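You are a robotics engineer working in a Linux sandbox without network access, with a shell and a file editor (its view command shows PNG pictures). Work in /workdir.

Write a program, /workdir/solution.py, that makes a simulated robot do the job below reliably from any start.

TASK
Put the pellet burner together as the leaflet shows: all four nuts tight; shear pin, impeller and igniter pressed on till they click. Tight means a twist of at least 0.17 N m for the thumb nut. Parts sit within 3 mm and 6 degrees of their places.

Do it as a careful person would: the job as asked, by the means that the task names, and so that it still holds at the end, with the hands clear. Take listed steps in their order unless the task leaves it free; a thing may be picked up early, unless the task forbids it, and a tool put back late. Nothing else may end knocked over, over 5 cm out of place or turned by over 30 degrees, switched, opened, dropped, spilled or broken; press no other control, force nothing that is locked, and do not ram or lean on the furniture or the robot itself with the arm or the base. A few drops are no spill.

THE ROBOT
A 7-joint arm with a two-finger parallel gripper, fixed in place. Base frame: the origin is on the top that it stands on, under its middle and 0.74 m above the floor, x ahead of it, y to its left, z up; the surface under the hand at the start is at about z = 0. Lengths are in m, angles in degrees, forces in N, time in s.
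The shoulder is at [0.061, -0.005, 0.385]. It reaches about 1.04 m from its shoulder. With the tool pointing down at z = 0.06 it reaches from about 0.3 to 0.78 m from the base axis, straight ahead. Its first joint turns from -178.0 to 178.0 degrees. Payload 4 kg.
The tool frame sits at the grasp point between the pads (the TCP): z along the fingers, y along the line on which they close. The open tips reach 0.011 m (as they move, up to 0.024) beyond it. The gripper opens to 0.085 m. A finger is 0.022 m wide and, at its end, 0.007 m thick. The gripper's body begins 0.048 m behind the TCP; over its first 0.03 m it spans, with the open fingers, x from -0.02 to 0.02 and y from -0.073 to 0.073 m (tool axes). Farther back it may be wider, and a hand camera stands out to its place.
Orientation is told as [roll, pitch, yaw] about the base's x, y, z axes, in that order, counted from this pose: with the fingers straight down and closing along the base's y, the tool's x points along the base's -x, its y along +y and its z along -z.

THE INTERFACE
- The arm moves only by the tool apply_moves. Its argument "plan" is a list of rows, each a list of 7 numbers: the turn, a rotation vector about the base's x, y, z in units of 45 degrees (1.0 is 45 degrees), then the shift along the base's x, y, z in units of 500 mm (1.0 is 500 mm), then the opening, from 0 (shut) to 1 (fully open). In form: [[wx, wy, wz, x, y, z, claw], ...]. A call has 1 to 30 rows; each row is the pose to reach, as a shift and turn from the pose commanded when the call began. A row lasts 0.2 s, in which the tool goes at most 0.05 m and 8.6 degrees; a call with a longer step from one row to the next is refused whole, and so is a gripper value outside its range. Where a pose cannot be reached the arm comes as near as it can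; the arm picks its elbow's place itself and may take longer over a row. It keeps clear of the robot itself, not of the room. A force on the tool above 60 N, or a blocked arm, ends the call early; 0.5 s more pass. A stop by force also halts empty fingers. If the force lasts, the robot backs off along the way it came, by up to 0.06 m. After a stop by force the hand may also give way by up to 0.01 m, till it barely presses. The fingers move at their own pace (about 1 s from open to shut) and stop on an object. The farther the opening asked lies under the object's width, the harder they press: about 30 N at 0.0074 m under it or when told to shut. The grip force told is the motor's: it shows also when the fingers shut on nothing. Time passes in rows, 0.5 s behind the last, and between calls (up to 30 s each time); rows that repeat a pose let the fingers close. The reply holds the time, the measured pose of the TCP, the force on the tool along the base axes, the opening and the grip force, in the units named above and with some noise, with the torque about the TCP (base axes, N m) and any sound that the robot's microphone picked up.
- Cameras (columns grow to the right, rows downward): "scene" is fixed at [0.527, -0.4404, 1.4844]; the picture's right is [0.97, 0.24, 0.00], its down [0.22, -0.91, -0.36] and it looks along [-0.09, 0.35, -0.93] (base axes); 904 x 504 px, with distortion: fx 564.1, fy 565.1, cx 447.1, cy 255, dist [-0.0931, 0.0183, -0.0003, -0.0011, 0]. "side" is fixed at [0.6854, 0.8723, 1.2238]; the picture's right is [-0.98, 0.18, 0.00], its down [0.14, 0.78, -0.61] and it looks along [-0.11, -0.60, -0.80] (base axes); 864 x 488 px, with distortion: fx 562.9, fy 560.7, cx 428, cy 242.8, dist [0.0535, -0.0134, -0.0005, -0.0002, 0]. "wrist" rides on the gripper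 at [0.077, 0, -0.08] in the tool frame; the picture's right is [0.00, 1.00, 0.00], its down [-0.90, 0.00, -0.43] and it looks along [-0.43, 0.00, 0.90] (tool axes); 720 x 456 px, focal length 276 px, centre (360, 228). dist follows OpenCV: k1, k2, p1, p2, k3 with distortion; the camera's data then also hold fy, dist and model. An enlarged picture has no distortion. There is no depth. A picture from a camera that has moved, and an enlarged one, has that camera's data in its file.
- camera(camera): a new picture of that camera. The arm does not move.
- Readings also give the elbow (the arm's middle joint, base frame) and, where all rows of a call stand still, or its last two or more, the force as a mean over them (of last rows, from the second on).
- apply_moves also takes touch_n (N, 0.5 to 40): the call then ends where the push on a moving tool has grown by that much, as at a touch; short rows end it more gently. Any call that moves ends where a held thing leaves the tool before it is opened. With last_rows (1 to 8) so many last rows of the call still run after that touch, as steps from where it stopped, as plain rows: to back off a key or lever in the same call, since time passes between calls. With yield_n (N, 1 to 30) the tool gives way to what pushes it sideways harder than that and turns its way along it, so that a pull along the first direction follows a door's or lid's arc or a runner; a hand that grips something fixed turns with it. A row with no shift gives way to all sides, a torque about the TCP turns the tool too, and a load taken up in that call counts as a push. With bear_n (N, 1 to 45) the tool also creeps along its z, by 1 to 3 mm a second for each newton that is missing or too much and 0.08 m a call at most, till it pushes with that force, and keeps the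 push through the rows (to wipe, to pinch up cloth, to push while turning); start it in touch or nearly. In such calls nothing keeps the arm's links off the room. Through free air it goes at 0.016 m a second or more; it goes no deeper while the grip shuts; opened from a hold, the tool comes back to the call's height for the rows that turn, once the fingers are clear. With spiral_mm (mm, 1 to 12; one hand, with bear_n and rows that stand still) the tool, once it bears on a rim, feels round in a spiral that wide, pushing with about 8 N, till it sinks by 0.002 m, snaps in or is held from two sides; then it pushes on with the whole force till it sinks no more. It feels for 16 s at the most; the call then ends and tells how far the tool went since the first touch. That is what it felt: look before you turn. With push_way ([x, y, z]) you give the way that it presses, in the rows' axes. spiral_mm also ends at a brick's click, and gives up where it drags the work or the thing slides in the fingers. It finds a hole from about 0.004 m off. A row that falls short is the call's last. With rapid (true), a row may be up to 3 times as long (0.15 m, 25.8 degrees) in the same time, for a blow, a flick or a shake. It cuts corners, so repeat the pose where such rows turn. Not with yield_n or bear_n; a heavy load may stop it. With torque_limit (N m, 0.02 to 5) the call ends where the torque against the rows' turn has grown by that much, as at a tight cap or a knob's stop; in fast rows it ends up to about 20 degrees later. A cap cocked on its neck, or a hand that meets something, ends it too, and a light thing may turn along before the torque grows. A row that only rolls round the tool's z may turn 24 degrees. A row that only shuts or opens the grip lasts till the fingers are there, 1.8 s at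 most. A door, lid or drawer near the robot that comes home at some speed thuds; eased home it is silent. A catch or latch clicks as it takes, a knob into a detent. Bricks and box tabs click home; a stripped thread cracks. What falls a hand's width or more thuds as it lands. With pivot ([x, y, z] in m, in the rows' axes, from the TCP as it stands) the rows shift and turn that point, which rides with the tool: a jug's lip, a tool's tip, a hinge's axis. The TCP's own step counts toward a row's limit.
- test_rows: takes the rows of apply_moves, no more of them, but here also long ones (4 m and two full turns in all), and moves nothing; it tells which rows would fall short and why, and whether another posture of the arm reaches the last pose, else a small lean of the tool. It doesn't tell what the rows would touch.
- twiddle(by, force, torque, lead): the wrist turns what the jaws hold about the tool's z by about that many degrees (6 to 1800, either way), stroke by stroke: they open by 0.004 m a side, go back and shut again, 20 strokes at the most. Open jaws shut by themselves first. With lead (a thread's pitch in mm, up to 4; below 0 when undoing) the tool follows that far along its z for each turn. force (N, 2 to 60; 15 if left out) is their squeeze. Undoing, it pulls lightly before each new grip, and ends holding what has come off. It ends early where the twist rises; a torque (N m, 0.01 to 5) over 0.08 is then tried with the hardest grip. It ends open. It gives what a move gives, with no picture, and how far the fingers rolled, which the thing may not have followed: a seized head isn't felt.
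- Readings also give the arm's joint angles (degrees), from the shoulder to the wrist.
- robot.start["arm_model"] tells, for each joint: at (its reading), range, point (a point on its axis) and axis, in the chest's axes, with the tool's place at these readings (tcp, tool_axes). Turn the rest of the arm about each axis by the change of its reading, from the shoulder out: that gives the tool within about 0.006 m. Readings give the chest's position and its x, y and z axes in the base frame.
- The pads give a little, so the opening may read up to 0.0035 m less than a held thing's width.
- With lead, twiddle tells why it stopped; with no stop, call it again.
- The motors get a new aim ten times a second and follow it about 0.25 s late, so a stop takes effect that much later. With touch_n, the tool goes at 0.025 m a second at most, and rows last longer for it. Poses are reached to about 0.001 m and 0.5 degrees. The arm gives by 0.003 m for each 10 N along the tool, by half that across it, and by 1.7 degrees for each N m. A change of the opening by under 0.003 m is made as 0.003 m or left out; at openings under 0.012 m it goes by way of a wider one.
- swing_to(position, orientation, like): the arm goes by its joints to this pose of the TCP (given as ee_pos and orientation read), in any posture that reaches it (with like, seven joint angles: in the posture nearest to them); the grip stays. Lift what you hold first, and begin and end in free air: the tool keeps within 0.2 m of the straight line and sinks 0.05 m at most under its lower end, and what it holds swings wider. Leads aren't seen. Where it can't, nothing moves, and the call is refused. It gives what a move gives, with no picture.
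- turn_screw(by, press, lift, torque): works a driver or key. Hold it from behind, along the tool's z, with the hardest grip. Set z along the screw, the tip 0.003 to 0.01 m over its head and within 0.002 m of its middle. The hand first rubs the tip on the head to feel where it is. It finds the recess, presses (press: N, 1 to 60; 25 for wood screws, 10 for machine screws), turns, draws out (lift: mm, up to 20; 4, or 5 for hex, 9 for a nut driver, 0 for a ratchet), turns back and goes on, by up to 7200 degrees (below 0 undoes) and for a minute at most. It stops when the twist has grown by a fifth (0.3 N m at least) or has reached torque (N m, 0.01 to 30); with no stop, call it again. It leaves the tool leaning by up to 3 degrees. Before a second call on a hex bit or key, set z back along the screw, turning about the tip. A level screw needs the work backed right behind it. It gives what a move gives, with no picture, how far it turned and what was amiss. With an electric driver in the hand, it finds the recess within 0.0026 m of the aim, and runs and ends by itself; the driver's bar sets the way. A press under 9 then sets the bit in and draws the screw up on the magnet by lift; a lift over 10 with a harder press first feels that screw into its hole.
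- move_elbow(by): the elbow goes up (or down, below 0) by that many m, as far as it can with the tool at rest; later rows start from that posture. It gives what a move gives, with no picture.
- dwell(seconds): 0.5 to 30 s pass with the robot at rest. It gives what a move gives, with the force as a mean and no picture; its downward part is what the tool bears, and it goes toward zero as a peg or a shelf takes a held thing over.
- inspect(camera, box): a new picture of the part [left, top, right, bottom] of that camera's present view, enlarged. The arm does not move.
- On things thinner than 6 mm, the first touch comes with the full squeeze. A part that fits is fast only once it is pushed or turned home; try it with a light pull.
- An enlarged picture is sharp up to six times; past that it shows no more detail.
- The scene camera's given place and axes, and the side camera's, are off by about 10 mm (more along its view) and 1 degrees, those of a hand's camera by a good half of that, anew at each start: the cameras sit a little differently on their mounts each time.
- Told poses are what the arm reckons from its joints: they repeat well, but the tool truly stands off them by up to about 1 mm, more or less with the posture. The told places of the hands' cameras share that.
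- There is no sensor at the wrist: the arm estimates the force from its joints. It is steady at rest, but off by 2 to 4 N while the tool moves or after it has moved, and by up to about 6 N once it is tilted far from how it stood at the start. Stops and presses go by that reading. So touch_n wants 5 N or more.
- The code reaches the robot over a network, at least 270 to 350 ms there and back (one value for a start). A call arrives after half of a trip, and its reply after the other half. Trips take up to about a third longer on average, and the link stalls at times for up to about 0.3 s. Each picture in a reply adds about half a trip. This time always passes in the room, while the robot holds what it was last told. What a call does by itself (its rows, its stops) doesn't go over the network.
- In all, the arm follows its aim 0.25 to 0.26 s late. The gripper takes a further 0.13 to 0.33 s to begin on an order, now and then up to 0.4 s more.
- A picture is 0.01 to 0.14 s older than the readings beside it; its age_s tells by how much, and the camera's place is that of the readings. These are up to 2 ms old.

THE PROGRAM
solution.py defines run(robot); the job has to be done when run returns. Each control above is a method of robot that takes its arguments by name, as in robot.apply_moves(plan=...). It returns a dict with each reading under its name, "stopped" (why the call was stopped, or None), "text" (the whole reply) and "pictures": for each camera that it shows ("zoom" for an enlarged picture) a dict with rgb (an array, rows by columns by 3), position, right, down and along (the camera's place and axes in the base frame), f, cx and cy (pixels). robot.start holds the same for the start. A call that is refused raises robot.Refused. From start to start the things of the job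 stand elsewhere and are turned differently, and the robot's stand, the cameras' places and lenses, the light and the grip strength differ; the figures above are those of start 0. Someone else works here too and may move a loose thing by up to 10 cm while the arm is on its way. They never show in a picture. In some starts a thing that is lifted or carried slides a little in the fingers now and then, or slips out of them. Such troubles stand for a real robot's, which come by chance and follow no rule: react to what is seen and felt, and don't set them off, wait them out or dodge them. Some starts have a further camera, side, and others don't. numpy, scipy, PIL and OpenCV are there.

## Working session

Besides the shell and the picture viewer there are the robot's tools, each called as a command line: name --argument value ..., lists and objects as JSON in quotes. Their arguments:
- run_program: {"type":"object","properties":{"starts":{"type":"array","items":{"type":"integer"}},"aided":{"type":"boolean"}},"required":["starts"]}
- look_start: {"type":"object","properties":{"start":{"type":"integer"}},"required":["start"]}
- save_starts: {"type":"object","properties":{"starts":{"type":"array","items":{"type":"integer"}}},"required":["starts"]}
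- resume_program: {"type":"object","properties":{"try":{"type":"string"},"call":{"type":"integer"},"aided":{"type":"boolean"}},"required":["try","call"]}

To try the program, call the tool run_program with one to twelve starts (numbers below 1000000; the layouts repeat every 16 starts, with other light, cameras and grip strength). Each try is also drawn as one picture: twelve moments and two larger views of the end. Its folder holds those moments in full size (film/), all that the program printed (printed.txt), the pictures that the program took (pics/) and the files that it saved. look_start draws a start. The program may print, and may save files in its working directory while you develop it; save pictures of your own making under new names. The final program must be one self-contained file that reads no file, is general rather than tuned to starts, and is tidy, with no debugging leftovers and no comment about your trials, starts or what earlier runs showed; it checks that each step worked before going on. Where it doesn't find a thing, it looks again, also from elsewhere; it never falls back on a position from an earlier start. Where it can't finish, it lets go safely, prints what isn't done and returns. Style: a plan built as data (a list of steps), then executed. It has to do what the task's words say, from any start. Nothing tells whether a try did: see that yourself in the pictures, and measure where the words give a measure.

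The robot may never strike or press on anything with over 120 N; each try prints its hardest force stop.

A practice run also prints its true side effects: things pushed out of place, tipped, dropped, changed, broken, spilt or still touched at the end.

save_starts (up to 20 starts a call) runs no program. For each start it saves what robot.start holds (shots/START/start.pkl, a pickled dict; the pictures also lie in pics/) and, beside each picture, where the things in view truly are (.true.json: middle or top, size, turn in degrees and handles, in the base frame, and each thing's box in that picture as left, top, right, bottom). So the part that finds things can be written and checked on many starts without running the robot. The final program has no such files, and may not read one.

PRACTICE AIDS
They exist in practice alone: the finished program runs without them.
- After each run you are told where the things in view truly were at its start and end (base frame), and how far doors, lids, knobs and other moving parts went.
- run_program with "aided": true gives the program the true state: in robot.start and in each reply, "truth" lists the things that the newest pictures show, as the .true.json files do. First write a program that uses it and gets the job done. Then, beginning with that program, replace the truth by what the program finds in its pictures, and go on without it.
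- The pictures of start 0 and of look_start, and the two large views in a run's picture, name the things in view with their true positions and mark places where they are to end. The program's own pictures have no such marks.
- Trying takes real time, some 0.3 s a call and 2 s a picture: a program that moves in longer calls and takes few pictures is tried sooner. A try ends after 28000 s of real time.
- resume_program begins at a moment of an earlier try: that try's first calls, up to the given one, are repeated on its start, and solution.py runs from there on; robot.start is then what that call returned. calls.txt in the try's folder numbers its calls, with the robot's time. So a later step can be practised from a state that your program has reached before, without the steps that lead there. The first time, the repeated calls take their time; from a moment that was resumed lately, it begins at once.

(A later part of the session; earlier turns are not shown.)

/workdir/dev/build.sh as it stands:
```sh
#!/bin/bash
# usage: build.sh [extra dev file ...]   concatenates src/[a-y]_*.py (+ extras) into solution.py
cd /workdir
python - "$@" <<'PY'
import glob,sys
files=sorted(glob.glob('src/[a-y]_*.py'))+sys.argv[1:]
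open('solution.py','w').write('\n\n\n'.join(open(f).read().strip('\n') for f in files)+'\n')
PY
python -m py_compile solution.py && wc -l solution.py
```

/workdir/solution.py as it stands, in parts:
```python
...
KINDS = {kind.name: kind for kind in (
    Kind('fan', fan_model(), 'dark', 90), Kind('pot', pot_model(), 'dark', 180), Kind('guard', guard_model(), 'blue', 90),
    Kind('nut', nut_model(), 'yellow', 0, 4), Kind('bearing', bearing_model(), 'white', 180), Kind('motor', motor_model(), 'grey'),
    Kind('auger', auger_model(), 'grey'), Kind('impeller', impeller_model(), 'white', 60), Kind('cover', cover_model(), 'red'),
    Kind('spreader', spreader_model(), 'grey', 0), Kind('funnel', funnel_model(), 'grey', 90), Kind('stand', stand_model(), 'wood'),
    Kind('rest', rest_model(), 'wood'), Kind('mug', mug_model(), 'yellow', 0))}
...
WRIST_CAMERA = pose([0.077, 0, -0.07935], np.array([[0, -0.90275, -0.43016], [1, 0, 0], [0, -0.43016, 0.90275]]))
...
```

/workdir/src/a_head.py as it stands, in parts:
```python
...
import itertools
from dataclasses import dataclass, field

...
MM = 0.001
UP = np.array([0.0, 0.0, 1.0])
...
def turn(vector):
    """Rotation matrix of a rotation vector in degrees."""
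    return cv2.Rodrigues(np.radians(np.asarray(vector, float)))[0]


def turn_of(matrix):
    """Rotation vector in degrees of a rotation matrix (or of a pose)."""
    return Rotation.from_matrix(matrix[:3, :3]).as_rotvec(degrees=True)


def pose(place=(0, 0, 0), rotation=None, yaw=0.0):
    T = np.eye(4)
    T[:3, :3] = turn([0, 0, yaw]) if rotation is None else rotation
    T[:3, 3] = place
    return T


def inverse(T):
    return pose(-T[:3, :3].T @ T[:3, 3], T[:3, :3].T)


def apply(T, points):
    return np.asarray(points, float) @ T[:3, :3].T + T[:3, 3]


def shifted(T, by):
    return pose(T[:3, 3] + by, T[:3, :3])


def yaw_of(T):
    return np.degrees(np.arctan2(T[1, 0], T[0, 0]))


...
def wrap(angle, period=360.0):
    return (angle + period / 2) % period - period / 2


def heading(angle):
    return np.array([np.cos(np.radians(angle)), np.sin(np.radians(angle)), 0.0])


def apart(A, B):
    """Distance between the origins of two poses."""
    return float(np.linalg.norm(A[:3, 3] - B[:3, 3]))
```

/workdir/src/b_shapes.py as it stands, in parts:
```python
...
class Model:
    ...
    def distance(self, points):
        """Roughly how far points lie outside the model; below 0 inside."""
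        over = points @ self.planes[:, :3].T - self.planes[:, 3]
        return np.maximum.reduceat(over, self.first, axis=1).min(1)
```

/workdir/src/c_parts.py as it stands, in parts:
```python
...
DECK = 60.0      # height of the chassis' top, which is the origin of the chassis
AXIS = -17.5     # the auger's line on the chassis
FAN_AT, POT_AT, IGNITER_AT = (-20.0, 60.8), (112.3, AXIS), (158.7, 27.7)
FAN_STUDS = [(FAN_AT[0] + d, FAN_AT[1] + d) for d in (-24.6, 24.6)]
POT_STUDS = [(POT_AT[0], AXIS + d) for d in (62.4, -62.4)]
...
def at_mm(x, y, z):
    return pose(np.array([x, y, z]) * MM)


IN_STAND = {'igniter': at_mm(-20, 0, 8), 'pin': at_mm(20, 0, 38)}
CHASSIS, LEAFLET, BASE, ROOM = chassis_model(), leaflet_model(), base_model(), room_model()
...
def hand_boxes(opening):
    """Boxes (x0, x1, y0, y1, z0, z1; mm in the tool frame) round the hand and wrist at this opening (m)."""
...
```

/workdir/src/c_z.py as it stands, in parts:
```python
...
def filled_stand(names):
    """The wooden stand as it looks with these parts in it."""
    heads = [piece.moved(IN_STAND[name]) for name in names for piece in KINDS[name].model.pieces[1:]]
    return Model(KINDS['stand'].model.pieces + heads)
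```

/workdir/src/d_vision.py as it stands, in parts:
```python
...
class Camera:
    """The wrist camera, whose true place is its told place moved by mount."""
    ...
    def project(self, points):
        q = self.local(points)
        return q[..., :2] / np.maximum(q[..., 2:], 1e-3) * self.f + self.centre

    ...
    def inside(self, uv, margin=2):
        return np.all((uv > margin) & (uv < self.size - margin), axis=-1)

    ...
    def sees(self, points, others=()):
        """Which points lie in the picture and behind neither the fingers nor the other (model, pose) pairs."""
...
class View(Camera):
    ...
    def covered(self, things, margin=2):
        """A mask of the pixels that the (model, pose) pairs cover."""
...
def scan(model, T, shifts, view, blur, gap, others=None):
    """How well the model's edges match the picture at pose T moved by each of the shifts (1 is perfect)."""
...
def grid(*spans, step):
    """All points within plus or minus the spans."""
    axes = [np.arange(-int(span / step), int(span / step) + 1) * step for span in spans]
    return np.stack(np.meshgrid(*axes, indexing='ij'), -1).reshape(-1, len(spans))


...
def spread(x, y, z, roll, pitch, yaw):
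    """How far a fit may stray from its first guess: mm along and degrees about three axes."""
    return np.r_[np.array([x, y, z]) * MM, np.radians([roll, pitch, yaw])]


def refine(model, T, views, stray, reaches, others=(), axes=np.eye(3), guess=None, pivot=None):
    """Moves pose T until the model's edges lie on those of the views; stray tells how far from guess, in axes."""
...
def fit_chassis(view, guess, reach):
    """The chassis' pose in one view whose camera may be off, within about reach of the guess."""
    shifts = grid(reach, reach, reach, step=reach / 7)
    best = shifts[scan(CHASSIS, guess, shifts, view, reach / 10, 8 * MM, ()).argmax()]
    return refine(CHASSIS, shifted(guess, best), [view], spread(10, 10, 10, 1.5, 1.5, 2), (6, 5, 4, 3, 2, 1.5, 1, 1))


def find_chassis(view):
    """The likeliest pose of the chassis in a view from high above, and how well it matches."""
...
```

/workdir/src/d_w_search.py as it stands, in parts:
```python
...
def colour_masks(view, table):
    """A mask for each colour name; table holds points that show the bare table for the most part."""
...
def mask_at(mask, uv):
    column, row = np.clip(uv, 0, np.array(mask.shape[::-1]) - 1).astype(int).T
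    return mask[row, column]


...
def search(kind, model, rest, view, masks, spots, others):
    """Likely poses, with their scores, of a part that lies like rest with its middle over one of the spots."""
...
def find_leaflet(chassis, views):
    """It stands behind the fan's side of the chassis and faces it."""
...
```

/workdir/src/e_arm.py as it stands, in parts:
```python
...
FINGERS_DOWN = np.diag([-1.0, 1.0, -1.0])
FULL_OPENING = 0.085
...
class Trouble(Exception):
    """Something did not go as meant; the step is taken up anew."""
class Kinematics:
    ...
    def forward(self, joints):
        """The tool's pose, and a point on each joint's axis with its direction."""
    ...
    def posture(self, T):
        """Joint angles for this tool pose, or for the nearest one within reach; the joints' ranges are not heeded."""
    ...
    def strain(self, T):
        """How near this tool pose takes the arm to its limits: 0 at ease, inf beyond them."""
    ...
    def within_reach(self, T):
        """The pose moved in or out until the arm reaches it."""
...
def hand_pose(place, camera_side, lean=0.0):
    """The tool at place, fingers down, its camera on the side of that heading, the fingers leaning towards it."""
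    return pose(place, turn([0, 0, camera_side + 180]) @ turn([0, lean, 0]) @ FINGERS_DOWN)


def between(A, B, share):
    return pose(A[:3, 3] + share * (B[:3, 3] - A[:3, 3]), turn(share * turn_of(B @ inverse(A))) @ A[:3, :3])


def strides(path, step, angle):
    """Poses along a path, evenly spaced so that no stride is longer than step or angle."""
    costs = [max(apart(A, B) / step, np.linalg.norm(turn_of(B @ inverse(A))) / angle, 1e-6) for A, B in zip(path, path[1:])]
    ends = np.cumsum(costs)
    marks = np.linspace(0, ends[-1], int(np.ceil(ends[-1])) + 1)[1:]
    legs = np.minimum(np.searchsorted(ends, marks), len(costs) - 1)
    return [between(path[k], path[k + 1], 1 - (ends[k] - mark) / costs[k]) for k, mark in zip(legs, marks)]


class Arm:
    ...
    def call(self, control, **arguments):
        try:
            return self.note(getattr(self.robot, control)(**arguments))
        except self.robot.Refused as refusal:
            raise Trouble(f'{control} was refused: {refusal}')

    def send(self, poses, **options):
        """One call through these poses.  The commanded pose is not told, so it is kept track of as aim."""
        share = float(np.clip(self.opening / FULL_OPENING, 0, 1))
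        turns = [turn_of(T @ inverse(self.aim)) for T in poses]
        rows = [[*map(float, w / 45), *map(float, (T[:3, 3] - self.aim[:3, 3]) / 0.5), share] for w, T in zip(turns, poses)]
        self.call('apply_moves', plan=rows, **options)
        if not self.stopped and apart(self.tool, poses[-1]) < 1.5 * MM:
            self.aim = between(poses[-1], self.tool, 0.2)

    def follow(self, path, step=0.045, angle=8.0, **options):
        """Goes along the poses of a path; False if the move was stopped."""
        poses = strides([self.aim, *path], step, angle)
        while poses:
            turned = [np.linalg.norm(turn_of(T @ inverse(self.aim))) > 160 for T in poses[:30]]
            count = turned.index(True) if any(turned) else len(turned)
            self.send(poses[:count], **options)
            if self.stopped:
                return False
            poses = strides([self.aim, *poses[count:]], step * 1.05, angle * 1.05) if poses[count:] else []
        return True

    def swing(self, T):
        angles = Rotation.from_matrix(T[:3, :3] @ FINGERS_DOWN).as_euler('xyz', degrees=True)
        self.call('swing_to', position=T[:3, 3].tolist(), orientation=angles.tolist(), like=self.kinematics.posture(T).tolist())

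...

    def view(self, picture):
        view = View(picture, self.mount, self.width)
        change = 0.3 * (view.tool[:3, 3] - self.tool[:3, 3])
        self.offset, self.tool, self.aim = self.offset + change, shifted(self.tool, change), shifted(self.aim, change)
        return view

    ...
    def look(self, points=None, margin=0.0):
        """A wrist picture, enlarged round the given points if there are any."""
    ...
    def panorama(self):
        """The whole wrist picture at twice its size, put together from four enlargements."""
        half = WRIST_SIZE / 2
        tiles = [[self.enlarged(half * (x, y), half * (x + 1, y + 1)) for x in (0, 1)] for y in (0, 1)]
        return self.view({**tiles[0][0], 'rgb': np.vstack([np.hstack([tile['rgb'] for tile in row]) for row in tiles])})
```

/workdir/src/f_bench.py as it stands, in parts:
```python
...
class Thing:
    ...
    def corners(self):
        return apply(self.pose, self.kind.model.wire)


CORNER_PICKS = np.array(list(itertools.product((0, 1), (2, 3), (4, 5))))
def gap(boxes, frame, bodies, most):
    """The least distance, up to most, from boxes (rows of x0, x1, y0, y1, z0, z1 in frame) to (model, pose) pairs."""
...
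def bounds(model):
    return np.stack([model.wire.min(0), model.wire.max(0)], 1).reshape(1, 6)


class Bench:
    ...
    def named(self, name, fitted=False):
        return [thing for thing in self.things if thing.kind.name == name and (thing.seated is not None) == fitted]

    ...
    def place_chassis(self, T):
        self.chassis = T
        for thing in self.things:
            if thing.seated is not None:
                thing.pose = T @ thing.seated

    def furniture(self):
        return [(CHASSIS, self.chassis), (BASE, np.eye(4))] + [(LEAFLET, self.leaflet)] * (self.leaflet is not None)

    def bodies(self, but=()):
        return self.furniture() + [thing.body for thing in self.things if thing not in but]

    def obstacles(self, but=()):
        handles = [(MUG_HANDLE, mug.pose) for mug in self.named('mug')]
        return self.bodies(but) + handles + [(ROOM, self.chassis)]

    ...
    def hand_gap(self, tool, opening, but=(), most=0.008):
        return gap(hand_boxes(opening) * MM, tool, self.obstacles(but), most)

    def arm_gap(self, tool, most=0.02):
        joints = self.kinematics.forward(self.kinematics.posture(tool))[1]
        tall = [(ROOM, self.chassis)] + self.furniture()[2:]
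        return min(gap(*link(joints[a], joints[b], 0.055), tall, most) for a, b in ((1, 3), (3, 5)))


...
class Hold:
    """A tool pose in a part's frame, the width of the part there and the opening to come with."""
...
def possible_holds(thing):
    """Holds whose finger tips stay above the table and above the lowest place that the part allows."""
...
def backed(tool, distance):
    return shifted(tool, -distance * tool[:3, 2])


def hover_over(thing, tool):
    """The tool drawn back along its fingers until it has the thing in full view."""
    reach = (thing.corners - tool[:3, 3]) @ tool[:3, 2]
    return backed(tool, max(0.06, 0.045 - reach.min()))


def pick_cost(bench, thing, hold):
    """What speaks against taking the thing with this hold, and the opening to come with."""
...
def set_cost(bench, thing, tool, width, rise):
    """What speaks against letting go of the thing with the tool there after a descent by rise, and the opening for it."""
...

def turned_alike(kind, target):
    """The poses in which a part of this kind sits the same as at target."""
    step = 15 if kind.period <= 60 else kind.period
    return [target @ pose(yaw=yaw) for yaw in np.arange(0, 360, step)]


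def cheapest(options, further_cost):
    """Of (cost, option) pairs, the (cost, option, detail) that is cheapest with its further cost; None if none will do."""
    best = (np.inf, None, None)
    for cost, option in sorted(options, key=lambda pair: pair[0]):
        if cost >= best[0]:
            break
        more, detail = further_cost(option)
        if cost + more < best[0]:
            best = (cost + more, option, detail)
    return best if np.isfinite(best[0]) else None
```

```bash
cd /workdir && python - <<'E'
import re
p='src/e_arm.py'; s=open(p).read()
old=s[s.index("        self.call('apply_moves', plan=rows, **options)"):s.index("    def follow(")]
new='''        self.call('apply_moves', plan=rows, **options)
        self.aimed_at(poses[-1])

    def aimed_at(self, T):
        if not self.stopped and apart(self.tool, T) < 1.5 * MM:
            self.aim = between(T, self.tool, 0.2)

'''
s=s.replace(old,new)
old=s[s.index("    def swing(self, T):"):s.index("    def view(self")]
new='''    def go(self, path, **options):
        if not self.follow(path, **options):
            raise Trouble(f'a move was stopped: {self.stopped}')

    def swing(self, T):
        """Goes by the joints, into the posture with the elbow up."""
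        angles = Rotation.from_matrix(T[:3, :3] @ FINGERS_DOWN).as_euler('xyz', degrees=True)
        self.call('swing_to', position=(T[:3, 3] - self.offset).tolist(), orientation=angles.tolist(),
                  like=self.kinematics.posture(T).tolist())
        if self.stopped:
            raise Trouble(f'a swing was stopped: {self.stopped}')

    def grip(self, opening):
        self.opening = opening
        self.send([self.aim])

'''
s=s.replace(old,new)
open(p,'w').write(s)
p='src/a_head.py'; s=open(p).read()
s=s.replace('''    return float(np.linalg.norm(A[:3, 3] - B[:3, 3]))
''','''    return float(np.linalg.norm(A[:3, 3] - B[:3, 3]))


def angle_between(A, B):
    return float(np.linalg.norm(turn_of(B @ inverse(A))))
''')
s=s.replace("from dataclasses import dataclass, field","from dataclasses import dataclass")
open(p,'w').write(s)
p='src/e_arm.py'; s=open(p).read()
s=s.replace("np.linalg.norm(turn_of(B @ inverse(A))) / angle","angle_between(A, B) / angle").replace("np.linalg.norm(turn_of(T @ inverse(self.aim))) > 160","angle_between(self.aim, T) > 160")
open(p,'w').write(s)
E
cat > src/g_hand.py <<'E'
# ---------------------------------------------------------------- moving among the things

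LOOSE_HEIGHT = 0.105     # no loose thing is taller
TRAVEL_ROOM = 0.02


def raised(T, height):
    return shifted(T, max(0.0, height - T[2, 3]) * UP)


class Hand(Arm):
    """The arm with the bench round it and the thing that it carries (load, at in_hand in the tool's frame)."""

    def __init__(self, robot):
        self.bench = self.load = self.in_hand = self.load_width = None
        super().__init__(robot)

    def note(self, reply):
        super().note(reply)
        if self.load:
            self.load.pose = self.tool @ self.in_hand
        return reply

    def holds(self):
        return self.reply['grip_force'] > 5 and abs(self.width - self.load_width) < 5 * MM

    def room(self, tool):
        """How far the arm, the hand and its load stay from everything else with the tool there."""
        bench, load = self.bench, self.load
        gaps = [bench.hand_gap(tool, self.width, [load], TRAVEL_ROOM), bench.arm_gap(tool, TRAVEL_ROOM)]
        if load:
            gaps.append(gap(bounds(load.kind.model), tool @ self.in_hand, bench.obstacles([load]), TRAVEL_ROOM))
        return min(gaps)

    def hang(self, tool):
        """How far the hand and its load reach below the tool point."""
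        points = (hand_boxes(self.width) * MM)[:, CORNER_PICKS].reshape(-1, 3)
        if self.load:
            points = np.vstack([points, apply(self.in_hand, self.load.kind.model.corners)])
        return -(points @ tool[2, :3]).min()

    def route(self, goal):
        """The lowest way by the joints, from above the tool to above the goal, that passes over everything."""
        kinematics, routes = self.kinematics, []
        lowest = LOOSE_HEIGHT + max(self.hang(self.aim), self.hang(goal))
        for height in lowest + np.array([0, 0.03, 0.06, 0.09, 0.13, 0.17, 0.22, 0.28]):
            ends = [kinematics.within_reach(raised(T, height)) for T in (self.aim, goal)]
            first, last = (kinematics.posture(T) for T in ends)
            count = int(np.abs((last - first) / [3, 3, 3, 3, 8, 8, 12]).max()) + 2
            way = [ends[0], *(kinematics.forward(q)[0] for q in np.linspace(first, last, count)[1:-1]), ends[1]]
            least = min(map(self.room, way))
            if min(T[2, 3] - self.hang(T) for T in way) < LOOSE_HEIGHT - 0.015:
                least = min(least, TRAVEL_ROOM / 2)
            legs = int(abs(last[0] - first[0]) / 65) + 1
            routes.append((least, [way[k] for k in np.linspace(0, count - 1, legs + 1).astype(int)]))
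            if least >= TRAVEL_ROOM:
                break
        least, stops = max(routes, key=lambda route: route[0])
        if least < 4 * MM:
            raise Trouble('there is no free way')
        return stops

    def travel(self, goal):
        if np.linalg.norm((goal - self.aim)[:2, 3]) > 0.02 or angle_between(goal, self.aim) > 12:
            top, *stops = self.route(goal)
            if apart(top, self.aim) > 2 * MM:
                self.go([raised(self.aim, min(top[2, 3], self.aim[2, 3] + 0.06)), top])
            for T in stops:
                self.swing(T)
        self.go([goal])

    def settle(self, T):
        """Takes out what the tool stands beside T."""
        for _ in range(2):
            miss = (T[:3, 3] - self.tool[:3, 3]) * [1, 1, 0]
            if np.linalg.norm(miss) > 0.25 * MM:
                self.go([shifted(self.aim, miss)])

    def viewpoint(self, place, distance, attempt=0):
        """A free tool pose whose camera looks at place from about that far; each attempt is from another side."""
        options, bearing = [], self.kinematics.bearing(place)
        for side, lean, extra in itertools.product(range(-90, 91, 30), (25.5, 12, 0, 40), (0, 0.06, 0.13)):
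            T = hand_pose([0, 0, 0], bearing + side, lean)
            camera = T @ WRIST_CAMERA
            wanted = shifted(T, place - (distance + extra) * camera[:3, 2] - camera[:3, 3])
            T = self.kinematics.within_reach(raised(wanted, LOOSE_HEIGHT + 0.03))
            cost = abs(side - (0, 60, -60)[attempt % 3]) / 90 + abs(lean - 25.5) / 30 + (extra + apart(T, wanted)) / 0.05
            options.append((cost + self.kinematics.strain(T), T))
        best = cheapest(options, lambda T: (0 if self.room(T) >= TRAVEL_ROOM else np.inf, None))
        if best is None:
            raise Trouble('there is nowhere to look from')
        return best[1]
E
cat > src/h_scout.py <<'E'
# ---------------------------------------------------------------- looking

SURE, LIKELY, POSSIBLE = 0.8, 0.55, 0.3      # scores of a match
STATION_HEIGHT = 0.48


def overlap(one, other):
    """Whether two things would take up the same room."""
    if np.linalg.norm(one.middle - other.middle) > one.kind.model.radius + other.kind.model.radius:
        return False
    if {one.kind.name, other.kind.name} in ({'auger', 'rest'}, {'stand', 'pin'}, {'stand', 'igniter'}):
        return False
    outlines = [cv2.convexHull(np.float32(thing.corners[:, :2] / MM)) for thing in (one, other)]
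    return cv2.intersectConvexConvex(*outlines)[0] > 0.3 * min(map(cv2.contourArea, outlines))


class Scout:
    """Finds the chassis and the things round it, and keeps their poses true."""

    def __init__(self, hand):
        self.hand, self.kinematics = hand, hand.kinematics
        self.bench, self.leads, self.stations, self.in_stand = None, [], [], set(IN_STAND)

    def station(self, bearing, radius, lean=25.5):
        return hand_pose(self.kinematics.shoulder * [1, 1, 0] + radius * heading(bearing) + STATION_HEIGHT * UP, bearing, lean)

    def set_up(self):
        """Finds the chassis, and from several pictures of it how the camera sits on its mount."""
        hand, first = self.hand, self.kinematics.bearing(self.hand.tool[:3, 3])
        inward = -35 if first > 0 else 35
        for bearing, radius in [(first + k * inward, r) for r in (0.32, 0.42) for k in (0, 1, 2)]:
            hand.swing(self.station(bearing, radius))
            hand.go([self.station(bearing, radius)])
            view = hand.look()
            chassis, score = find_chassis(view)
            if score > 0.48:
                self.bench = hand.bench = Bench(self.kinematics, pose([*chassis[:2, 3], DECK * MM], yaw=yaw_of(chassis)))
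                if self.calibrate([view]):
                    return
        raise Trouble('the chassis was not found')

    def calibrate(self, views):
        hand, guess = self.hand, self.bench.chassis
        bearing = self.kinematics.bearing(guess[:3, 3])
        fits = [fit_chassis(views[0], guess, 0.028)]
        for side, height in ((-100, 0.27), (0, 0.2), (100, 0.22), (50, 0.3), (-50, 0.22), (0, 0.32)):
            hand.travel(self.kinematics.within_reach(hand_pose([*guess[:2, 3], height], bearing + side)))
            view = hand.look()
            T = fit_chassis(view, guess, 0.028)
            hit, seen = match(CHASSIS, T, [view])
            if hit > 0.5 and seen > 0.55:
                views, fits = views + [view], fits + [T]
            if len(views) == 4:
                self.bench.chassis, hand.mount = calibrate(views, fits)
                return True
        return False

    def missing(self):
        counts = {kind: kind.count - sum(thing.kind is kind for thing in self.bench.things) for kind in KINDS.values()}
        return [kind for kind, count in counts.items() if count > 0]

    def model_of(self, kind):
        return filled_stand(self.in_stand) if kind.name == 'stand' else kind.model

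    def next_stations(self):
        """Places to look from, not used before, that together show the whole table."""
        bench, spots = self.bench, self.bench.spots(0.04) + 0.015 * UP
        spots = spots[np.min([model.distance(apply(inverse(T), spots)) for model, T in bench.furniture()], 0) > 0.015]
        options = []
        for bearing, radius, lean in itertools.product(range(-120, 121, 10), (0.3, 0.42, 0.55), (25.5, 10)):
            T = self.station(bearing, radius, lean)
            fresh = all(apart(T, used) > 0.07 for used in self.stations)
            if fresh and np.isfinite(self.kinematics.strain(T)) and self.hand.room(T) >= TRAVEL_ROOM:
                camera = Camera(T @ WRIST_CAMERA, self.hand.mount, FULL_OPENING)
                near = np.linalg.norm((spots - camera.eye)[:, :2], axis=1) < 0.42
                options.append((T, near & camera.inside(camera.project(spots), 25) & camera.sees(spots, bench.furniture())))
        chosen, unseen = [], np.ones(len(spots), bool)
        while options and len(chosen) < 5:
            T, shown = max(options, key=lambda option: (option[1] & unseen).sum())
            if (shown & unseen).sum() < 8:
                break
            chosen.append(T)
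            unseen &= ~shown
        self.stations += chosen
        return sorted(chosen, key=lambda T: self.kinematics.bearing(T[:3, 3]))

    def note_leads(self, view, centre, reach):
        """Notes where in the view, within reach of centre, each missing thing may lie."""
        others = self.bench.bodies()
        spots = self.bench.spots(0.004)
        spots = spots[view.inside(view.project(spots), 5)]
        spots = spots[~mask_at(view.covered(others + [view.fingers]), view.project(spots + 0.015 * UP))]
        if len(spots) < 100:
            return
        masks = colour_masks(view, spots[::len(spots) // 500 + 1])
        spots = spots[np.linalg.norm((spots - centre)[:, :2], axis=1) < reach]
        for kind in self.missing():
            found = search(kind, self.model_of(kind), at_mm(0, 0, kind.lift), view, masks, spots, others)
            self.leads += [Thing(kind, T, score) for score, T in found if score > POSSIBLE]

    def follow_leads(self):
        """Takes the best leads for true; a doubtful one only after a closer look."""
        leads, self.leads, refuted = sorted(self.leads, key=lambda lead: -lead.score), [], []
        for lead in leads:
            doubts = [other for other in refuted if other.kind is lead.kind]
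            if lead.kind not in self.missing() or any(overlap(lead, other) for other in self.bench.things + doubts):
                continue
            if lead.score < SURE and lead.kind.name in ('rest', 'mug'):
                if lead.score > LIKELY:
                    self.admit(lead)
            elif lead.score >= SURE or (len(doubts) < 3 and self.visit(lead)):
                self.admit(lead)
            else:
                refuted.append(lead)

    def admit(self, thing):
        self.bench.things.append(thing)
        if thing.kind.name == 'stand':
            self.bench.things += [Thing(KINDS[name], thing.pose @ IN_STAND[name]) for name in sorted(self.in_stand)]

    def visit(self, thing, attempt=0):
        self.hand.travel(self.hand.viewpoint(thing.middle, 0.26, attempt))
        return self.refit(thing, self.hand.look(thing.corners, 0.02), 8 * MM) > LIKELY

    def refit(self, thing, view, reach):
        """Fits a lying thing anew within reach of its pose, and tells how well it matches."""
        model, others = self.model_of(thing.kind), self.bench.bodies([thing])
        if thing.kind.name == 'stand':
            others = self.bench.furniture()
        shifts, trials = grid(reach, reach, 0, step=1.5 * MM), []
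        for yaw in (0, -6, 6) if thing.kind.period else (0,):
            T = pose(thing.middle, yaw=yaw) @ shifted(thing.pose, -thing.middle)
            scores = scan(model, T, shifts, view, 1.2 * MM, model.radius / 20, others)
            trials.append((scores.max(), shifted(T, shifts[scores.argmax()])))
        T = max(trials, key=lambda trial: trial[0])[1]
        T = refine(model, T, [view], spread(3, 3, 0.4, 0.4, 0.4, 4), (3, 2, 1.5, 1, 1), others)
        hit, seen = match(model, T, [view], others)
        thing.score = hit / thing.kind.usual * min(1, seen / 0.5)
        if thing.score > LIKELY:
            thing.pose = T
        return thing.score

    def needed(self):
        return [kind for kind in self.missing() if kind.name not in ('rest', 'mug')]

    def survey(self):
        """Looks over the whole table, from new places each time, until all parts are found."""
        for _ in range(3):
            views = []
            for T in self.next_stations():
                self.hand.travel(T)
                views.append(self.hand.panorama())
            if self.bench.leaflet is None:
                self.bench.leaflet = find_leaflet(self.bench.chassis, views)
            for view in views:
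                self.note_leads(view, view.eye, 0.55)
            self.follow_leads()
            if not self.needed():
                return
        raise Trouble('not found: ' + ', '.join(kind.name for kind in self.needed()))

    def find_again(self, thing):
        """Searches for a thing that is not where it was: near there first, then everywhere."""
        self.bench.things.remove(thing)
        place = thing.middle * [1, 1, 0]
        for attempt in range(2):
            self.hand.travel(self.hand.viewpoint(place, 0.36, attempt))
            self.note_leads(self.hand.panorama(), place, 0.2)
            self.follow_leads()
            if not self.needed():
                return
        self.survey()
E
cat > src/i_fitter.py <<'E'
# ---------------------------------------------------------------- taking and fitting parts

TOUCH = 6.0          # N
HOVER = 8.0          # mm between a carried part and its seat's entry while it is lined up


class Fitter:
    def __init__(self, hand, scout):
        self.hand, self.scout, self.bench = hand, scout, hand.bench

    def seat(self, step):
        host = self.bench.named(step.host, fitted=True)[0].pose if step.host else self.bench.chassis
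        return pose(apply(host, step.seat[:3, 3]), yaw=yaw_of(host))

    def seat_choice(self, thing, step, hold, known):
        """The cheapest (cost, turn of the seat, opening) for setting a thing held so; known keeps earlier costs."""
        release = shifted(self.seat(step), step.drop * MM * UP)
        options = []
        for yaw in alike_turns(thing.kind):
            tool = release @ pose(yaw=yaw) @ hold.tool
            key = (tuple(np.round(tool[:3].ravel() * 300)), hold.width)
            if key not in known:
                known[key] = set_cost(self.bench, thing, tool, hold.width, (step.entry + HOVER) * MM)
            options.append((known[key][0], yaw, known[key][1]))
        return min(options, key=lambda option: option[0])

    def choose(self, step):
        """The part for this step and a hold on it, if possible one with which it can be fitted."""
        known = {}

        def cost_of(option):
            thing, hold = option
            later = self.seat_choice(thing, step, hold, known)[0]
            cost, opening = pick_cost(self.bench, thing, hold) if np.isfinite(later) else (np.inf, None)
            return cost + later, opening

        options = [(hold.cost, (thing, hold)) for thing in self.bench.named(step.part) for hold in possible_holds(thing)]
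        best = cheapest(options, cost_of)
        if best is None:
            raise Trouble(f'there is no way to hold the {step.part}')
        return (*best[1], best[2])

    def fetch(self, step):
        hand = self.hand
        thing, hold, opening = self.choose(step)
        hand.travel(hover_over(thing, thing.pose @ hold.tool))
        hand.grip(opening)
        if self.scout.refit(thing, hand.look(thing.corners, 0.03), 12 * MM) < LIKELY:
            self.scout.find_again(thing)
            raise Trouble(f'the {step.part} was not where it had been')
        if not np.isfinite(pick_cost(self.bench, thing, hold)[0]):
            raise Trouble(f'the {step.part} needs another hold')
        tool = thing.pose @ hold.tool
        hover = hover_over(thing, tool)
        hand.go([hover, between(hover, tool, 0.3)])
        if not hand.follow([tool], step=0.005, touch_n=TOUCH):
            hand.go([hover])
            raise Trouble(f'the fingers met something on their way to the {step.part}')
        miss = (inverse(hand.tool) @ tool)[:3, 3] * [1, 0, 1]
        hand.load_width = hold.width
        hand.grip(0.0)
        if not hand.holds():
            hand.grip(opening)
            hand.go([hover])
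            raise Trouble(f'the fingers did not close on the {step.part}')
        hand.load, hand.in_hand = thing, pose(miss) @ inverse(hold.tool)
        thing.seated = None
        if step.part in self.scout.in_stand:
            self.scout.in_stand.remove(step.part)

    def gauge(self, view):
        """Measures how the load lies in the fingers, where it may have slid."""
        hand, load = self.hand, self.hand.load
        model, axes, guess = load.kind.model, view.tool[:3, :3], view.tool @ hand.in_hand
        pads = apply(inverse(guess), view.tool[:3, 3] + 0.008 * axes[:, 2])
        shifts, trials = grid(0.012, 0, 0.012, step=MM) @ axes.T, []
        for pitch in (0, -5, 5, -10, 10, -16, 16):
            T = pose(apply(guess, pads), turn(pitch * axes[:, 1])) @ shifted(guess, -apply(guess, pads))
            scores = scan(model, T, shifts, view, MM, model.radius / 25, ()) - 4 * np.linalg.norm(shifts, axis=1)
            trials.append((scores.max() - abs(pitch) / 400, shifted(T, shifts[scores.argmax()])))
        slid = max(trials, key=lambda trial: trial[0])[1]
        fits = [refine(model, T, [view], stray, (2.5, 1.8, 1.2, 0.8, 0.6, 0.6), (), axes, pivot=pads)
                for T, stray in ((guess, spread(1, 0.5, 0.4, 0.7, 1.2, 1)), (slid, spread(4, 0.6, 4, 1, 6, 2)))]
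        scores = [match(model, T, [view])[0] / load.kind.usual for T in fits]
        best = int(scores[1] > scores[0] + 0.08)
        if scores[best] < 0.4:
            raise Trouble(f'the {load.kind.name} is not seen in the fingers')
        hand.in_hand, load.pose = inverse(view.tool) @ fits[best], fits[best]

    def sight_seat(self, step, views):
        """Measures the chassis and the step's host from here."""
        bench = self.bench
        others = [thing.body for thing in bench.things]
        bench.place_chassis(refine(CHASSIS, bench.chassis, views, spread(2, 2, 1, 0.02, 0.02, 0.3), (3, 2, 1.2, 0.8, 0.8), others))
        for host in bench.named(step.host, fitted=True):
            host.pose = refine(*host.body, views, spread(0.7, 0.7, 0.2, 0.1, 0.1, 1), (2, 1.2, 0.8, 0.6), bench.bodies([host]))

    def line_up(self, step):
        """Brings the load over its seat; gives the seat as it will be turned, and the opening to let go with."""
        hand, load = self.hand, self.hand.load
        cost, yaw, opening = self.seat_choice(load, step, Hold(inverse(hand.in_hand), hand.load_width, 0), {})
        if not np.isfinite(cost):
            raise Trouble(f'the {step.part} cannot be fitted as it is held')
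        above = at_mm(0, 0, step.entry + HOVER) @ pose(yaw=yaw)
        for _ in range(4):
            hand.travel(self.seat(step) @ above @ inverse(hand.in_hand))
            close = hand.look(np.vstack([load.corners, load.corners - HOVER * MM * UP]), 0.008)
            self.gauge(close)
            self.sight_seat(step, [close, hand.look()])
            wanted = self.seat(step) @ above
            if apart(wanted, load.pose) < 2.5 * MM and angle_between(wanted, load.pose) < 2.5:
                return self.seat(step) @ pose(yaw=yaw), opening
        raise Trouble(f'the {step.part} does not come into line')

    def height_over(self, seat):
        return (self.hand.load.pose[2, 3] - seat[2, 3]) / MM

    def lower(self, seat, height, touch=TOUCH, stride=0.003):
        """Lowers the load to that many mm over the seat, or until it bears; tells how high it then is."""
        hand = self.hand
        hand.follow([shifted(hand.aim, (height - self.height_over(seat)) * MM * UP)], step=stride, touch_n=touch)
        if not hand.holds():
            raise Trouble(f'the {hand.load.kind.name} has left the fingers')
        return self.height_over(seat)

    def enter(self, step, depth):
        """Lines the load up and lowers it to depth mm over its seat."""
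        hand = self.hand
        for attempt in range(3):
            seat, opening = self.line_up(step)
            start = seat @ at_mm(0, 0, step.entry + 2.5) @ inverse(hand.in_hand)
            hand.go([start])
            hand.settle(start)
            if self.lower(seat, depth - (0 if step.drop else 2)) < depth + 2:
                return seat, opening
            hand.go([shifted(hand.aim, (step.entry + HOVER - self.height_over(seat)) * MM * UP)])
        raise Trouble(f'the {step.part} does not go in')

    def let_go(self, opening):
        hand, thing = self.hand, self.hand.load
        hand.load = None
        hand.grip(opening)
        hand.go([backed(hand.aim, 0.045)], step=0.02)
        return thing

    def check_seated(self, thing, seat):
        """Looks whether a part that has been let go sits in its place."""
        bench, model = self.bench, thing.kind.model
        thing.pose = seat
        view, others = self.hand.look(thing.corners, 0.008), bench.bodies([thing])
        T = refine(model, seat, [view], spread(1.5, 1.5, 0.7, 1, 1, 2), (3, 2, 1.2, 0.8, 0.8), others)
        score = match(model, T, [view], others)[0] / thing.kind.usual
        thing.pose = T
        if score < 0.45 or apart(T, seat) > 2.6 * MM or angle_between(T, seat) > 5:
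            raise Trouble(f'the {thing.kind.name} does not sit in its place')
        thing.seated = inverse(bench.chassis) @ pose([*T[:2, 3], seat[2, 3]], yaw=yaw_of(T))
        thing.pose = bench.chassis @ thing.seated

    def set_down(self, step):
        seat, opening = self.enter(step, step.drop)
        self.check_seated(self.let_go(opening), seat)

    def press_on(self, step):
        hand = self.hand
        seat, opening = self.enter(step, step.tight)
        hand.heard = ''
        for force in (12, 12, 12):
            self.lower(seat, -6, force, 0.0015)
            if 'click' in hand.heard:
                break
        self.check_seated(self.let_go(opening), seat)

    def screw_on(self, step):
        hand = self.hand
        seat, opening = self.enter(step, step.tight)
        for _ in range(4):
            hand.call('twiddle', by=1800, force=15, torque=0.25, lead=1.0)
            if hand.stopped:
                break
        self.check_seated(self.let_go(opening), seat)
E
cat > src/j_plan.py <<'E'
# ---------------------------------------------------------------- the plan

@dataclass
class Step:
    part: str
    action: str             # a method of Fitter
    seat: np.ndarray        # on the host, or else on the chassis
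    entry: float            # mm over the seat at which the part first meets something
    host: str = None
    tight: float = 0.0      # mm over the seat down to which it goes freely
    drop: float = 0.0       # mm over the seat at which it is let go


PLAN = [
    Step('fan', 'set_down', at_mm(*FAN_AT, 0), 46),
    Step('pot', 'set_down', at_mm(*POT_AT, -42.7), 42.7),
    Step('guard', 'set_down', at_mm(*FAN_AT, 25), 21),
    *(Step('nut', 'screw_on', at_mm(*at, 33), 13, tight=11) for at in FAN_STUDS),
    *(Step('nut', 'screw_on', at_mm(*at, 3), 14.2, tight=12) for at in POT_STUDS),
    Step('bearing', 'set_down', at_mm(-63.7, AXIS, 0), 7),
    Step('motor', 'set_down', at_mm(-145.6, AXIS, 0), 16.1),
    Step('auger', 'set_down', at_mm(43, 0, 18.2), 17, 'motor', drop=7.2),
    Step('impeller', 'press_on', at_mm(0, 6, 62.3), 11.7, 'motor', tight=7),
    Step('pin', 'press_on', at_mm(43, 0, 6), 18.1, 'motor', tight=7),
    Step('cover', 'set_down', at_mm(12, AXIS, 0), 32),
    Step('igniter', 'press_on', at_mm(*IGNITER_AT, -48), 48, tight=10),
    Step('spreader', 'set_down', at_mm(0, 0, 50.8), 8.5, 'pot'),
    Step('funnel', 'set_down', at_mm(-34.2, 0, 39), 8, 'cover'),
]


def carry_out(fitter, step):
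    for _ in range(3):
        try:
            if fitter.hand.load is None:
                fitter.fetch(step)
            return getattr(fitter, step.action)(step)
        except Trouble as trouble:
            print(f'{step.part}: {trouble}')
    raise Trouble(f'the {step.part} could not be fitted')


def run(robot):
    hand = Hand(robot)
    scout = Scout(hand)
    left = list(PLAN)
    try:
        scout.set_up()
        scout.survey()
        fitter = Fitter(hand, scout)
        while left:
            carry_out(fitter, left[0])
            left.pop(0)
    except Trouble as trouble:
        print(f'Stopped, as {trouble}. Not fitted: {", ".join(step.part for step in left)}.')
E
python - <<'E'
p='/workdir/src/f_bench.py'; s=open(p).read()
old=s[s.index("def turned_alike"):s.index("def cheapest")]
s=s.replace(old,'''def alike_turns(kind):
    """The turns about its axis with which a part of this kind sits the same."""
    return range(0, 360, 15 if kind.period <= 60 else kind.period)


''')
open(p,'w').write(s)
E
cat > dev/z_log.py <<'E'
import time, traceback, pickle
np.set_printoptions(precision=2, suppress=True, linewidth=200)
_LOG = open('log.txt', 'w')
_NAMES = {'fire pot': 'pot', 'flame spreader': 'spreader', 'combustion fan': 'fan', 'fan guard': 'guard', 'auger motor': 'motor', 'nylon bearing': 'bearing', 'auger': 'auger', 'auger cover': 'cover', 'pellet funnel': 'funnel', 'thumb nut': 'nut', 'cooling impeller': 'impeller', 'igniter rod': 'igniter', 'shear pin': 'pin'}
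_S = dict(n=0, pic=0, truth=[], t=0)
def log(*a):
    print(f"[{_S['n']} {_S['t']:.0f}s]", *a, file=_LOG, flush=True)
def _show(T): return f"({T[0,3]*1e3:.1f} {T[1,3]*1e3:.1f} {T[2,3]*1e3:.1f} | {np.round(turn_of(pose(yaw=-yaw_of(T))@T)[:2],1)} {yaw_of(T):.1f})"
def _diff(A, B): return f"d{(A[:3,3]-B[:3,3])*1e3} r{turn_of(A@inverse(B))}"
def _vs(thing):
    c = [t for t in _S['truth'] if _NAMES.get(t['name']) == thing.kind.name]
    if not c: return ''
    t = min(c, key=lambda t: np.linalg.norm(thing.middle - t['centre']))
    return f"vs-truth {(thing.middle - t['centre'])*1e3} yaw {wrap(yaw_of(thing.pose)-t['yaw'], thing.kind.period or 1):.0f} tilt {t['tilt']}"
class _Robot:
    def __init__(s, r): s.r, s.start, s.Refused = r, r.start, r.Refused
    def __getattr__(s, name):
        def f(**kw):
            _S['n'] += 1
            try: rep = getattr(s.r, name)(**kw)
            except s.Refused as e:
                log('REFUSED', name, str(e)[:300]); raise
            if rep.get('truth'): _S['truth'] = rep['truth']['things'] if isinstance(rep['truth'], dict) else rep['truth']
            if 't' in rep: _S['t'] = rep['t']
            if 'ee_pos' in rep:
                opts = {k: v for k, v in kw.items() if k not in ('plan', 'position', 'orientation', 'like')}
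                extra = [l for l in rep['text'].split('\n') if l.split(':')[0] not in ('t', 'ee_pos', 'orientation', 'force', 'moment', 'grip_width', 'grip_force', 'joint angles', 'elbow', 'chest position', 'chest axes', 'truth') and l.strip()]
                log('   .', name, len(kw.get('plan', [])) or '', opts or '', 'p', (np.array(rep['ee_pos']) * 1e3).round(1), 'F', np.round(rep['force'], 0), 'w %.1f' % (rep['grip_width'] * 1e3), 'g %.0f' % rep['grip_force'], 'q', np.round(rep['joint angles']).astype(int), 'STOP ' + str(rep['stopped']) if rep['stopped'] else '', ' | '.join(extra)[:400])
            return rep
        return f
def _wrap(cls, name, after=None, before=None):
    old = getattr(cls, name)
    def new(self, *a, **k):
        t0 = time.process_time()
        b = before(self, *a, **k) if before else None
        try: r = old(self, *a, **k)
        except Trouble as e:
            log('TROUBLE in', name, e); raise
        if after: log(name, after(self, r, b, *a, **k), '' if time.process_time() - t0 < 2 else 'cpu %.0f' % (time.process_time() - t0))
        return r
    setattr(cls, name, new)
_wrap(Scout, 'set_up', lambda s, r, b: f"{_show(s.bench.chassis)} mount {s.hand.mount[:3,3]*1e3} {turn_of(s.hand.mount)}")
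_wrap(Scout, 'survey', lambda s, r, b: f"stations {len(s.stations)} " + ' '.join(f"{t.kind.name}:{t.score:.2f}" for t in s.bench.things))
_wrap(Scout, 'find_again', lambda s, r, b, t: t.kind.name)
_wrap(Scout, 'refit', lambda s, r, b, t, *a: f"{t.kind.name} {r:.2f} {_show(t.pose)} {_diff(t.pose, b)} {_vs(t)}", lambda s, t, *a: t.pose)
_wrap(Fitter, 'choose', lambda s, r, b, st: f"== {st.part} hold {_show(r[1].tool @ inverse(pose(rotation=FINGERS_DOWN)))} w {r[1].width*1e3:.0f} cost {r[1].cost:.1f} open {r[2]*1e3:.0f}")
_wrap(Fitter, 'gauge', lambda s, r, b, v: f"{_diff(s.hand.in_hand, b)} m {np.round(match(*s.hand.load.body, [v]), 2)} {_vs(s.hand.load)}", lambda s, v: s.hand.in_hand)
_wrap(Fitter, 'sight_seat', lambda s, r, b, st, v: f"{_diff(s.seat(st), b)} m {np.round(match(CHASSIS, s.bench.chassis, v, [t.body for t in s.bench.things]), 2)}", lambda s, st, v: s.seat(st))
_wrap(Fitter, 'lower', lambda s, r, b, seat, h, *a: f"to {h} {a} -> {r:.1f} off {(s.hand.load.pose - seat)[:2,3]*1e3}")
_check = Fitter.check_seated
def _check_seated(s, thing, seat):
    try: return _check(s, thing, seat)
    finally: log('seated', thing.kind.name, _show(inverse(s.bench.chassis) @ thing.pose), _diff(thing.pose, seat), _vs(thing))
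Fitter.check_seated = _check_seated
_match = match
def match(model, T, views, others=()):
    _S['last'] = _match(model, T, views, others)
    return _S['last']
for _n in ('fetch', 'line_up', 'enter'): _wrap(Fitter, _n)
_run = run
def run(robot):
    try: _run(_Robot(robot))
    except Exception:
        log(traceback.format_exc()); print(traceback.format_exc()[-600:])
E
dev/build.sh dev/z_log.py
```

```text
1697 solution.py
```

run_program --starts '[0,1,2,3]' --aided true

```text
start 0: the program ran to its end; ended at 45 s after 20 calls; force stops 0; side effects: none; picture: runs/009_start0/film.png
truly, at the start (base frame, m): fire pot middle [0.319, -0.224, 0.03], turned 66.0 degrees; flame spreader middle [-0.031, -0.194, 0.023], turned 45.0 degrees; combustion fan middle [0.441, 0.285, 0.013], turned -157.0 degrees; fan guard middle [0.61, 0.409, 0.004], turned -59.0 degrees; auger motor middle [0.64, 0.185, 0.037], turned -135.0 degrees; nylon bearing middle [0.752, -0.002, 0.014], turned -143.0 degrees; auger middle [0.547, -0.092, 0.02], turned 50.0 degrees; auger cover middle [0.868, 0.065, 0.024], turned 116.0 degrees; pellet funnel middle [0.236, 0.013, 0.023], turned -77.0 degrees; thumb nut middle [0.336, -0.418, 0.012], turned -100.0 degrees; thumb nut middle [0.277, -0.334, 0.012], turned -35.0 degrees; thumb nut middle [0.249, -0.075, 0.012], turned 116.0 degrees; thumb nut middle [0.205, -0.429, 0.012], turned -177.0 degrees; igniter rod middle [0.183, -0.236, 0.046], turned -116.0 degrees; cooling impeller middle [0.736, 0.24, 0.011], turned 152.0 degrees; shear pin middle [0.165, -0.272, 0.054], turned -116.0 degrees
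truly, at the end (base frame, m): fire pot middle [0.319, -0.224, 0.03], turned 66.0 degrees; flame spreader middle [-0.031, -0.194, 0.023], turned 45.0 degrees; combustion fan middle [0.441, 0.285, 0.013], turned -157.0 degrees; fan guard middle [0.61, 0.409, 0.004], turned -59.0 degrees; auger motor middle [0.64, 0.185, 0.037], turned -135.0 degrees; nylon bearing middle [0.752, -0.002, 0.014], turned -143.0 degrees; auger middle [0.547, -0.092, 0.02], turned 50.0 degrees; auger cover middle [0.868, 0.065, 0.024], turned 116.0 degrees; pellet funnel middle [0.236, 0.013, 0.023], turned -77.0 degrees; thumb nut middle [0.336, -0.418, 0.012], turned -100.0 degrees; thumb nut middle [0.277, -0.334, 0.012], turned -35.0 degrees; thumb nut middle [0.249, -0.075, 0.012], turned 116.0 degrees; thumb nut middle [0.205, -0.429, 0.012], turned -177.0 degrees; igniter rod middle [0.183, -0.236, 0.046], turned -116.0 degrees; cooling impeller middle [0.736, 0.24, 0.011], turned 152.0 degrees; shear pin middle [0.165, -0.272, 0.054], turned -116.0 degrees
Stopped, as swing_to was refused: it found no way there; nothing moved. Not fitted: fan, pot, guard, nut, nut, nut, nut, bearing, motor, auger, impeller, pin, cover, igniter, spreader, funnel.

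start 1: the program ran to its end; ended at 0 s after 1 calls; force stops 0; side effects: none; picture: runs/009_start1/film.png
truly, at the start (base frame, m): fire pot middle [0.036, -0.246, 0.03], turned 167.0 degrees; flame spreader middle [0.334, -0.316, 0.023], turned -80.0 degrees; combustion fan middle [0.318, 0.178, 0.013], turned 154.0 degrees; fan guard middle [0.199, 0.242, 0.004], turned -38.0 degrees; auger motor middle [0.286, 0.384, 0.037], turned -172.0 degrees; nylon bearing middle [0.418, 0.265, 0.014], turned 170.0 degrees; auger middle [0.457, -0.184, 0.019], turned -68.0 degrees; auger cover middle [0.504, 0.235, 0.024], turned 89.0 degrees; pellet funnel middle [0.472, -0.331, 0.023], turned 145.0 degrees; thumb nut middle [0.148, -0.398, 0.012], turned -54.0 degrees; thumb nut middle [0.212, -0.468, 0.012], turned 137.0 degrees; thumb nut middle [0.257, -0.626, 0.012], turned -51.0 degrees; thumb nut middle [0.345, -0.613, 0.012], turned 51.0 degrees; igniter rod middle [0.385, -0.414, 0.046], turned -57.0 degrees; cooling impeller middle [0.34, 0.282, 0.011], turned -151.0 degrees; shear pin middle [0.407, -0.447, 0.054], turned -57.0 degrees
truly, at the end (base frame, m): fire pot middle [0.036, -0.246, 0.03], turned 167.0 degrees; flame spreader middle [0.334, -0.316, 0.023], turned -80.0 degrees; combustion fan middle [0.318, 0.178, 0.013], turned 154.0 degrees; fan guard middle [0.199, 0.242, 0.004], turned -38.0 degrees; auger motor middle [0.286, 0.384, 0.037], turned -172.0 degrees; nylon bearing middle [0.418, 0.265, 0.014], turned 170.0 degrees; auger middle [0.457, -0.184, 0.019], turned -68.0 degrees; auger cover middle [0.504, 0.235, 0.024], turned 89.0 degrees; pellet funnel middle [0.472, -0.331, 0.023], turned 145.0 degrees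; thumb nut middle [0.148, -0.398, 0.012], turned -54.0 degrees; thumb nut middle [0.212, -0.468, 0.012], turned 137.0 degrees; thumb nut middle [0.257, -0.626, 0.012], turned -51.0 degrees; thumb nut middle [0.345, -0.613, 0.012], turned 51.0 degrees; igniter rod middle [0.385, -0.414, 0.046], turned -57.0 degrees; cooling impeller middle [0.34, 0.282, 0.011], turned -151.0 degrees; shear pin middle [0.407, -0.447, 0.054], turned -57.0 degrees
Stopped, as swing_to was refused: it found no way there; nothing moved. Not fitted: fan, pot, guard, nut, nut, nut, nut, bearing, motor, auger, impeller, pin, cover, igniter, spreader, funnel.

start 2: the program ran to its end; ended at 65 s after 38 calls; force stops 0; side effects: none; picture: runs/009_start2/film.png
truly, at the start (base frame, m): fire pot middle [0.329, -0.349, 0.03], turned 47.0 degrees; flame spreader middle [0.678, -0.314, 0.023], turned 11.0 degrees; combustion fan middle [0.143, 0.265, 0.013], turned -143.0 degrees; fan guard middle [-0.003, 0.3, 0.004], turned 54.0 degrees; auger motor middle [0.355, 0.45, 0.037], turned 173.0 degrees; nylon bearing middle [0.037, 0.235, 0.014], turned -168.0 degrees; auger middle [0.481, 0.125, 0.019], turned 132.0 degrees; auger cover middle [0.107, 0.365, 0.024], turned 57.0 degrees; pellet funnel middle [0.639, -0.08, 0.023], turned 108.0 degrees; thumb nut middle [0.512, -0.14, 0.012], turned 72.0 degrees; thumb nut middle [0.473, -0.417, 0.012], turned -150.0 degrees; thumb nut middle [0.573, -0.118, 0.012], turned 142.0 degrees; thumb nut middle [0.782, -0.127, 0.012], turned 8.0 degrees; igniter rod middle [0.474, -0.263, 0.046], turned -53.0 degrees; cooling impeller middle [0.313, 0.273, 0.011], turned -39.0 degrees; shear pin middle [0.499, -0.295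, 0.054], turned -53.0 degrees
truly, at the end (base frame, m): fire pot middle [0.329, -0.349, 0.03], turned 47.0 degrees; flame spreader middle [0.678, -0.314, 0.023], turned 11.0 degrees; combustion fan middle [0.143, 0.265, 0.013], turned -143.0 degrees; fan guard middle [-0.003, 0.3, 0.004], turned 54.0 degrees; auger motor middle [0.355, 0.45, 0.037], turned 173.0 degrees; nylon bearing middle [0.037, 0.235, 0.014], turned -168.0 degrees; auger middle [0.481, 0.125, 0.019], turned 132.0 degrees; auger cover middle [0.107, 0.365, 0.024], turned 57.0 degrees; pellet funnel middle [0.639, -0.08, 0.023], turned 108.0 degrees; thumb nut middle [0.512, -0.14, 0.012], turned 72.0 degrees; thumb nut middle [0.473, -0.417, 0.012], turned -150.0 degrees; thumb nut middle [0.573, -0.118, 0.012], turned 142.0 degrees; thumb nut middle [0.782, -0.127, 0.012], turned 8.0 degrees; igniter rod middle [0.474, -0.263, 0.046], turned -53.0 degrees; cooling impeller middle [0.313, 0.273, 0.011], turned -39.0 degrees; shear pin middle [0.499, -0.295, 0.054], turned -53.0 degrees
Stopped, as swing_to was refused: it found no way there; nothing moved. Not fitted: fan, pot, guard, nut, nut, nut, nut, bearing, motor, auger, impeller, pin, cover, igniter, spreader, funnel.

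start 3: the program ran to its end; ended at 1 s after 1 calls; force stops 0; side effects: none; picture: runs/009_start3/film.png
truly, at the start (base frame, m): fire pot middle [0.227, -0.445, 0.03], turned 100.0 degrees; flame spreader middle [0.314, -0.665, 0.023], turned -114.0 degrees; combustion fan middle [0.204, 0.088, 0.013], turned -63.0 degrees; fan guard middle [0.243, 0.322, 0.004], turned 108.0 degrees; auger motor middle [0.385, 0.131, 0.037], turned 29.0 degrees; nylon bearing middle [0.469, 0.283, 0.014], turned 81.0 degrees; auger middle [0.465, -0.53, 0.014], turned -93.0 degrees; auger cover middle [0.54, 0.191, 0.024], turned 75.0 degrees; pellet funnel middle [0.375, -0.481, 0.023], turned 49.0 degrees; thumb nut middle [0.143, -0.265, 0.012], turned -160.0 degrees; thumb nut middle [0.339, -0.38, 0.012], turned 37.0 degrees; thumb nut middle [0.09, -0.225, 0.012], turned -173.0 degrees; thumb nut middle [0.036, -0.349, 0.012], turned 85.0 degrees; igniter rod middle [0.222, -0.588, 0.046], turned -121.0 degrees; cooling impeller middle [0.451, 0.015, 0.011], turned -137.0 degrees; shear pin middle [0.201, -0.622, 0.054], turned -121.0 degrees
truly, at the end (base frame, m): fire pot middle [0.227, -0.445, 0.03], turned 100.0 degrees; flame spreader middle [0.314, -0.665, 0.023], turned -114.0 degrees; combustion fan middle [0.204, 0.088, 0.013], turned -63.0 degrees; fan guard middle [0.243, 0.322, 0.004], turned 108.0 degrees; auger motor middle [0.385, 0.131, 0.037], turned 29.0 degrees; nylon bearing middle [0.469, 0.283, 0.014], turned 81.0 degrees; auger middle [0.465, -0.53, 0.014], turned -93.0 degrees; auger cover middle [0.54, 0.191, 0.024], turned 75.0 degrees; pellet funnel middle [0.375, -0.481, 0.023], turned 49.0 degrees;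 thumb nut middle [0.143, -0.265, 0.012], turned -160.0 degrees; thumb nut middle [0.339, -0.38, 0.012], turned 37.0 degrees; thumb nut middle [0.09, -0.225, 0.012], turned -173.0 degrees; thumb nut middle [0.036, -0.349, 0.012], turned 85.0 degrees; igniter rod middle [0.222, -0.588, 0.046], turned -121.0 degrees; cooling impeller middle [0.451, 0.015, 0.011], turned -137.0 degrees; shear pin middle [0.201, -0.622, 0.054], turned -121.0 degrees
Stopped, as swing_to was refused: it found no way there; nothing moved. Not fitted: fan, pot, guard, nut, nut, nut, nut, bearing, motor, auger, impeller, pin, cover, igniter, spreader, funnel.
```

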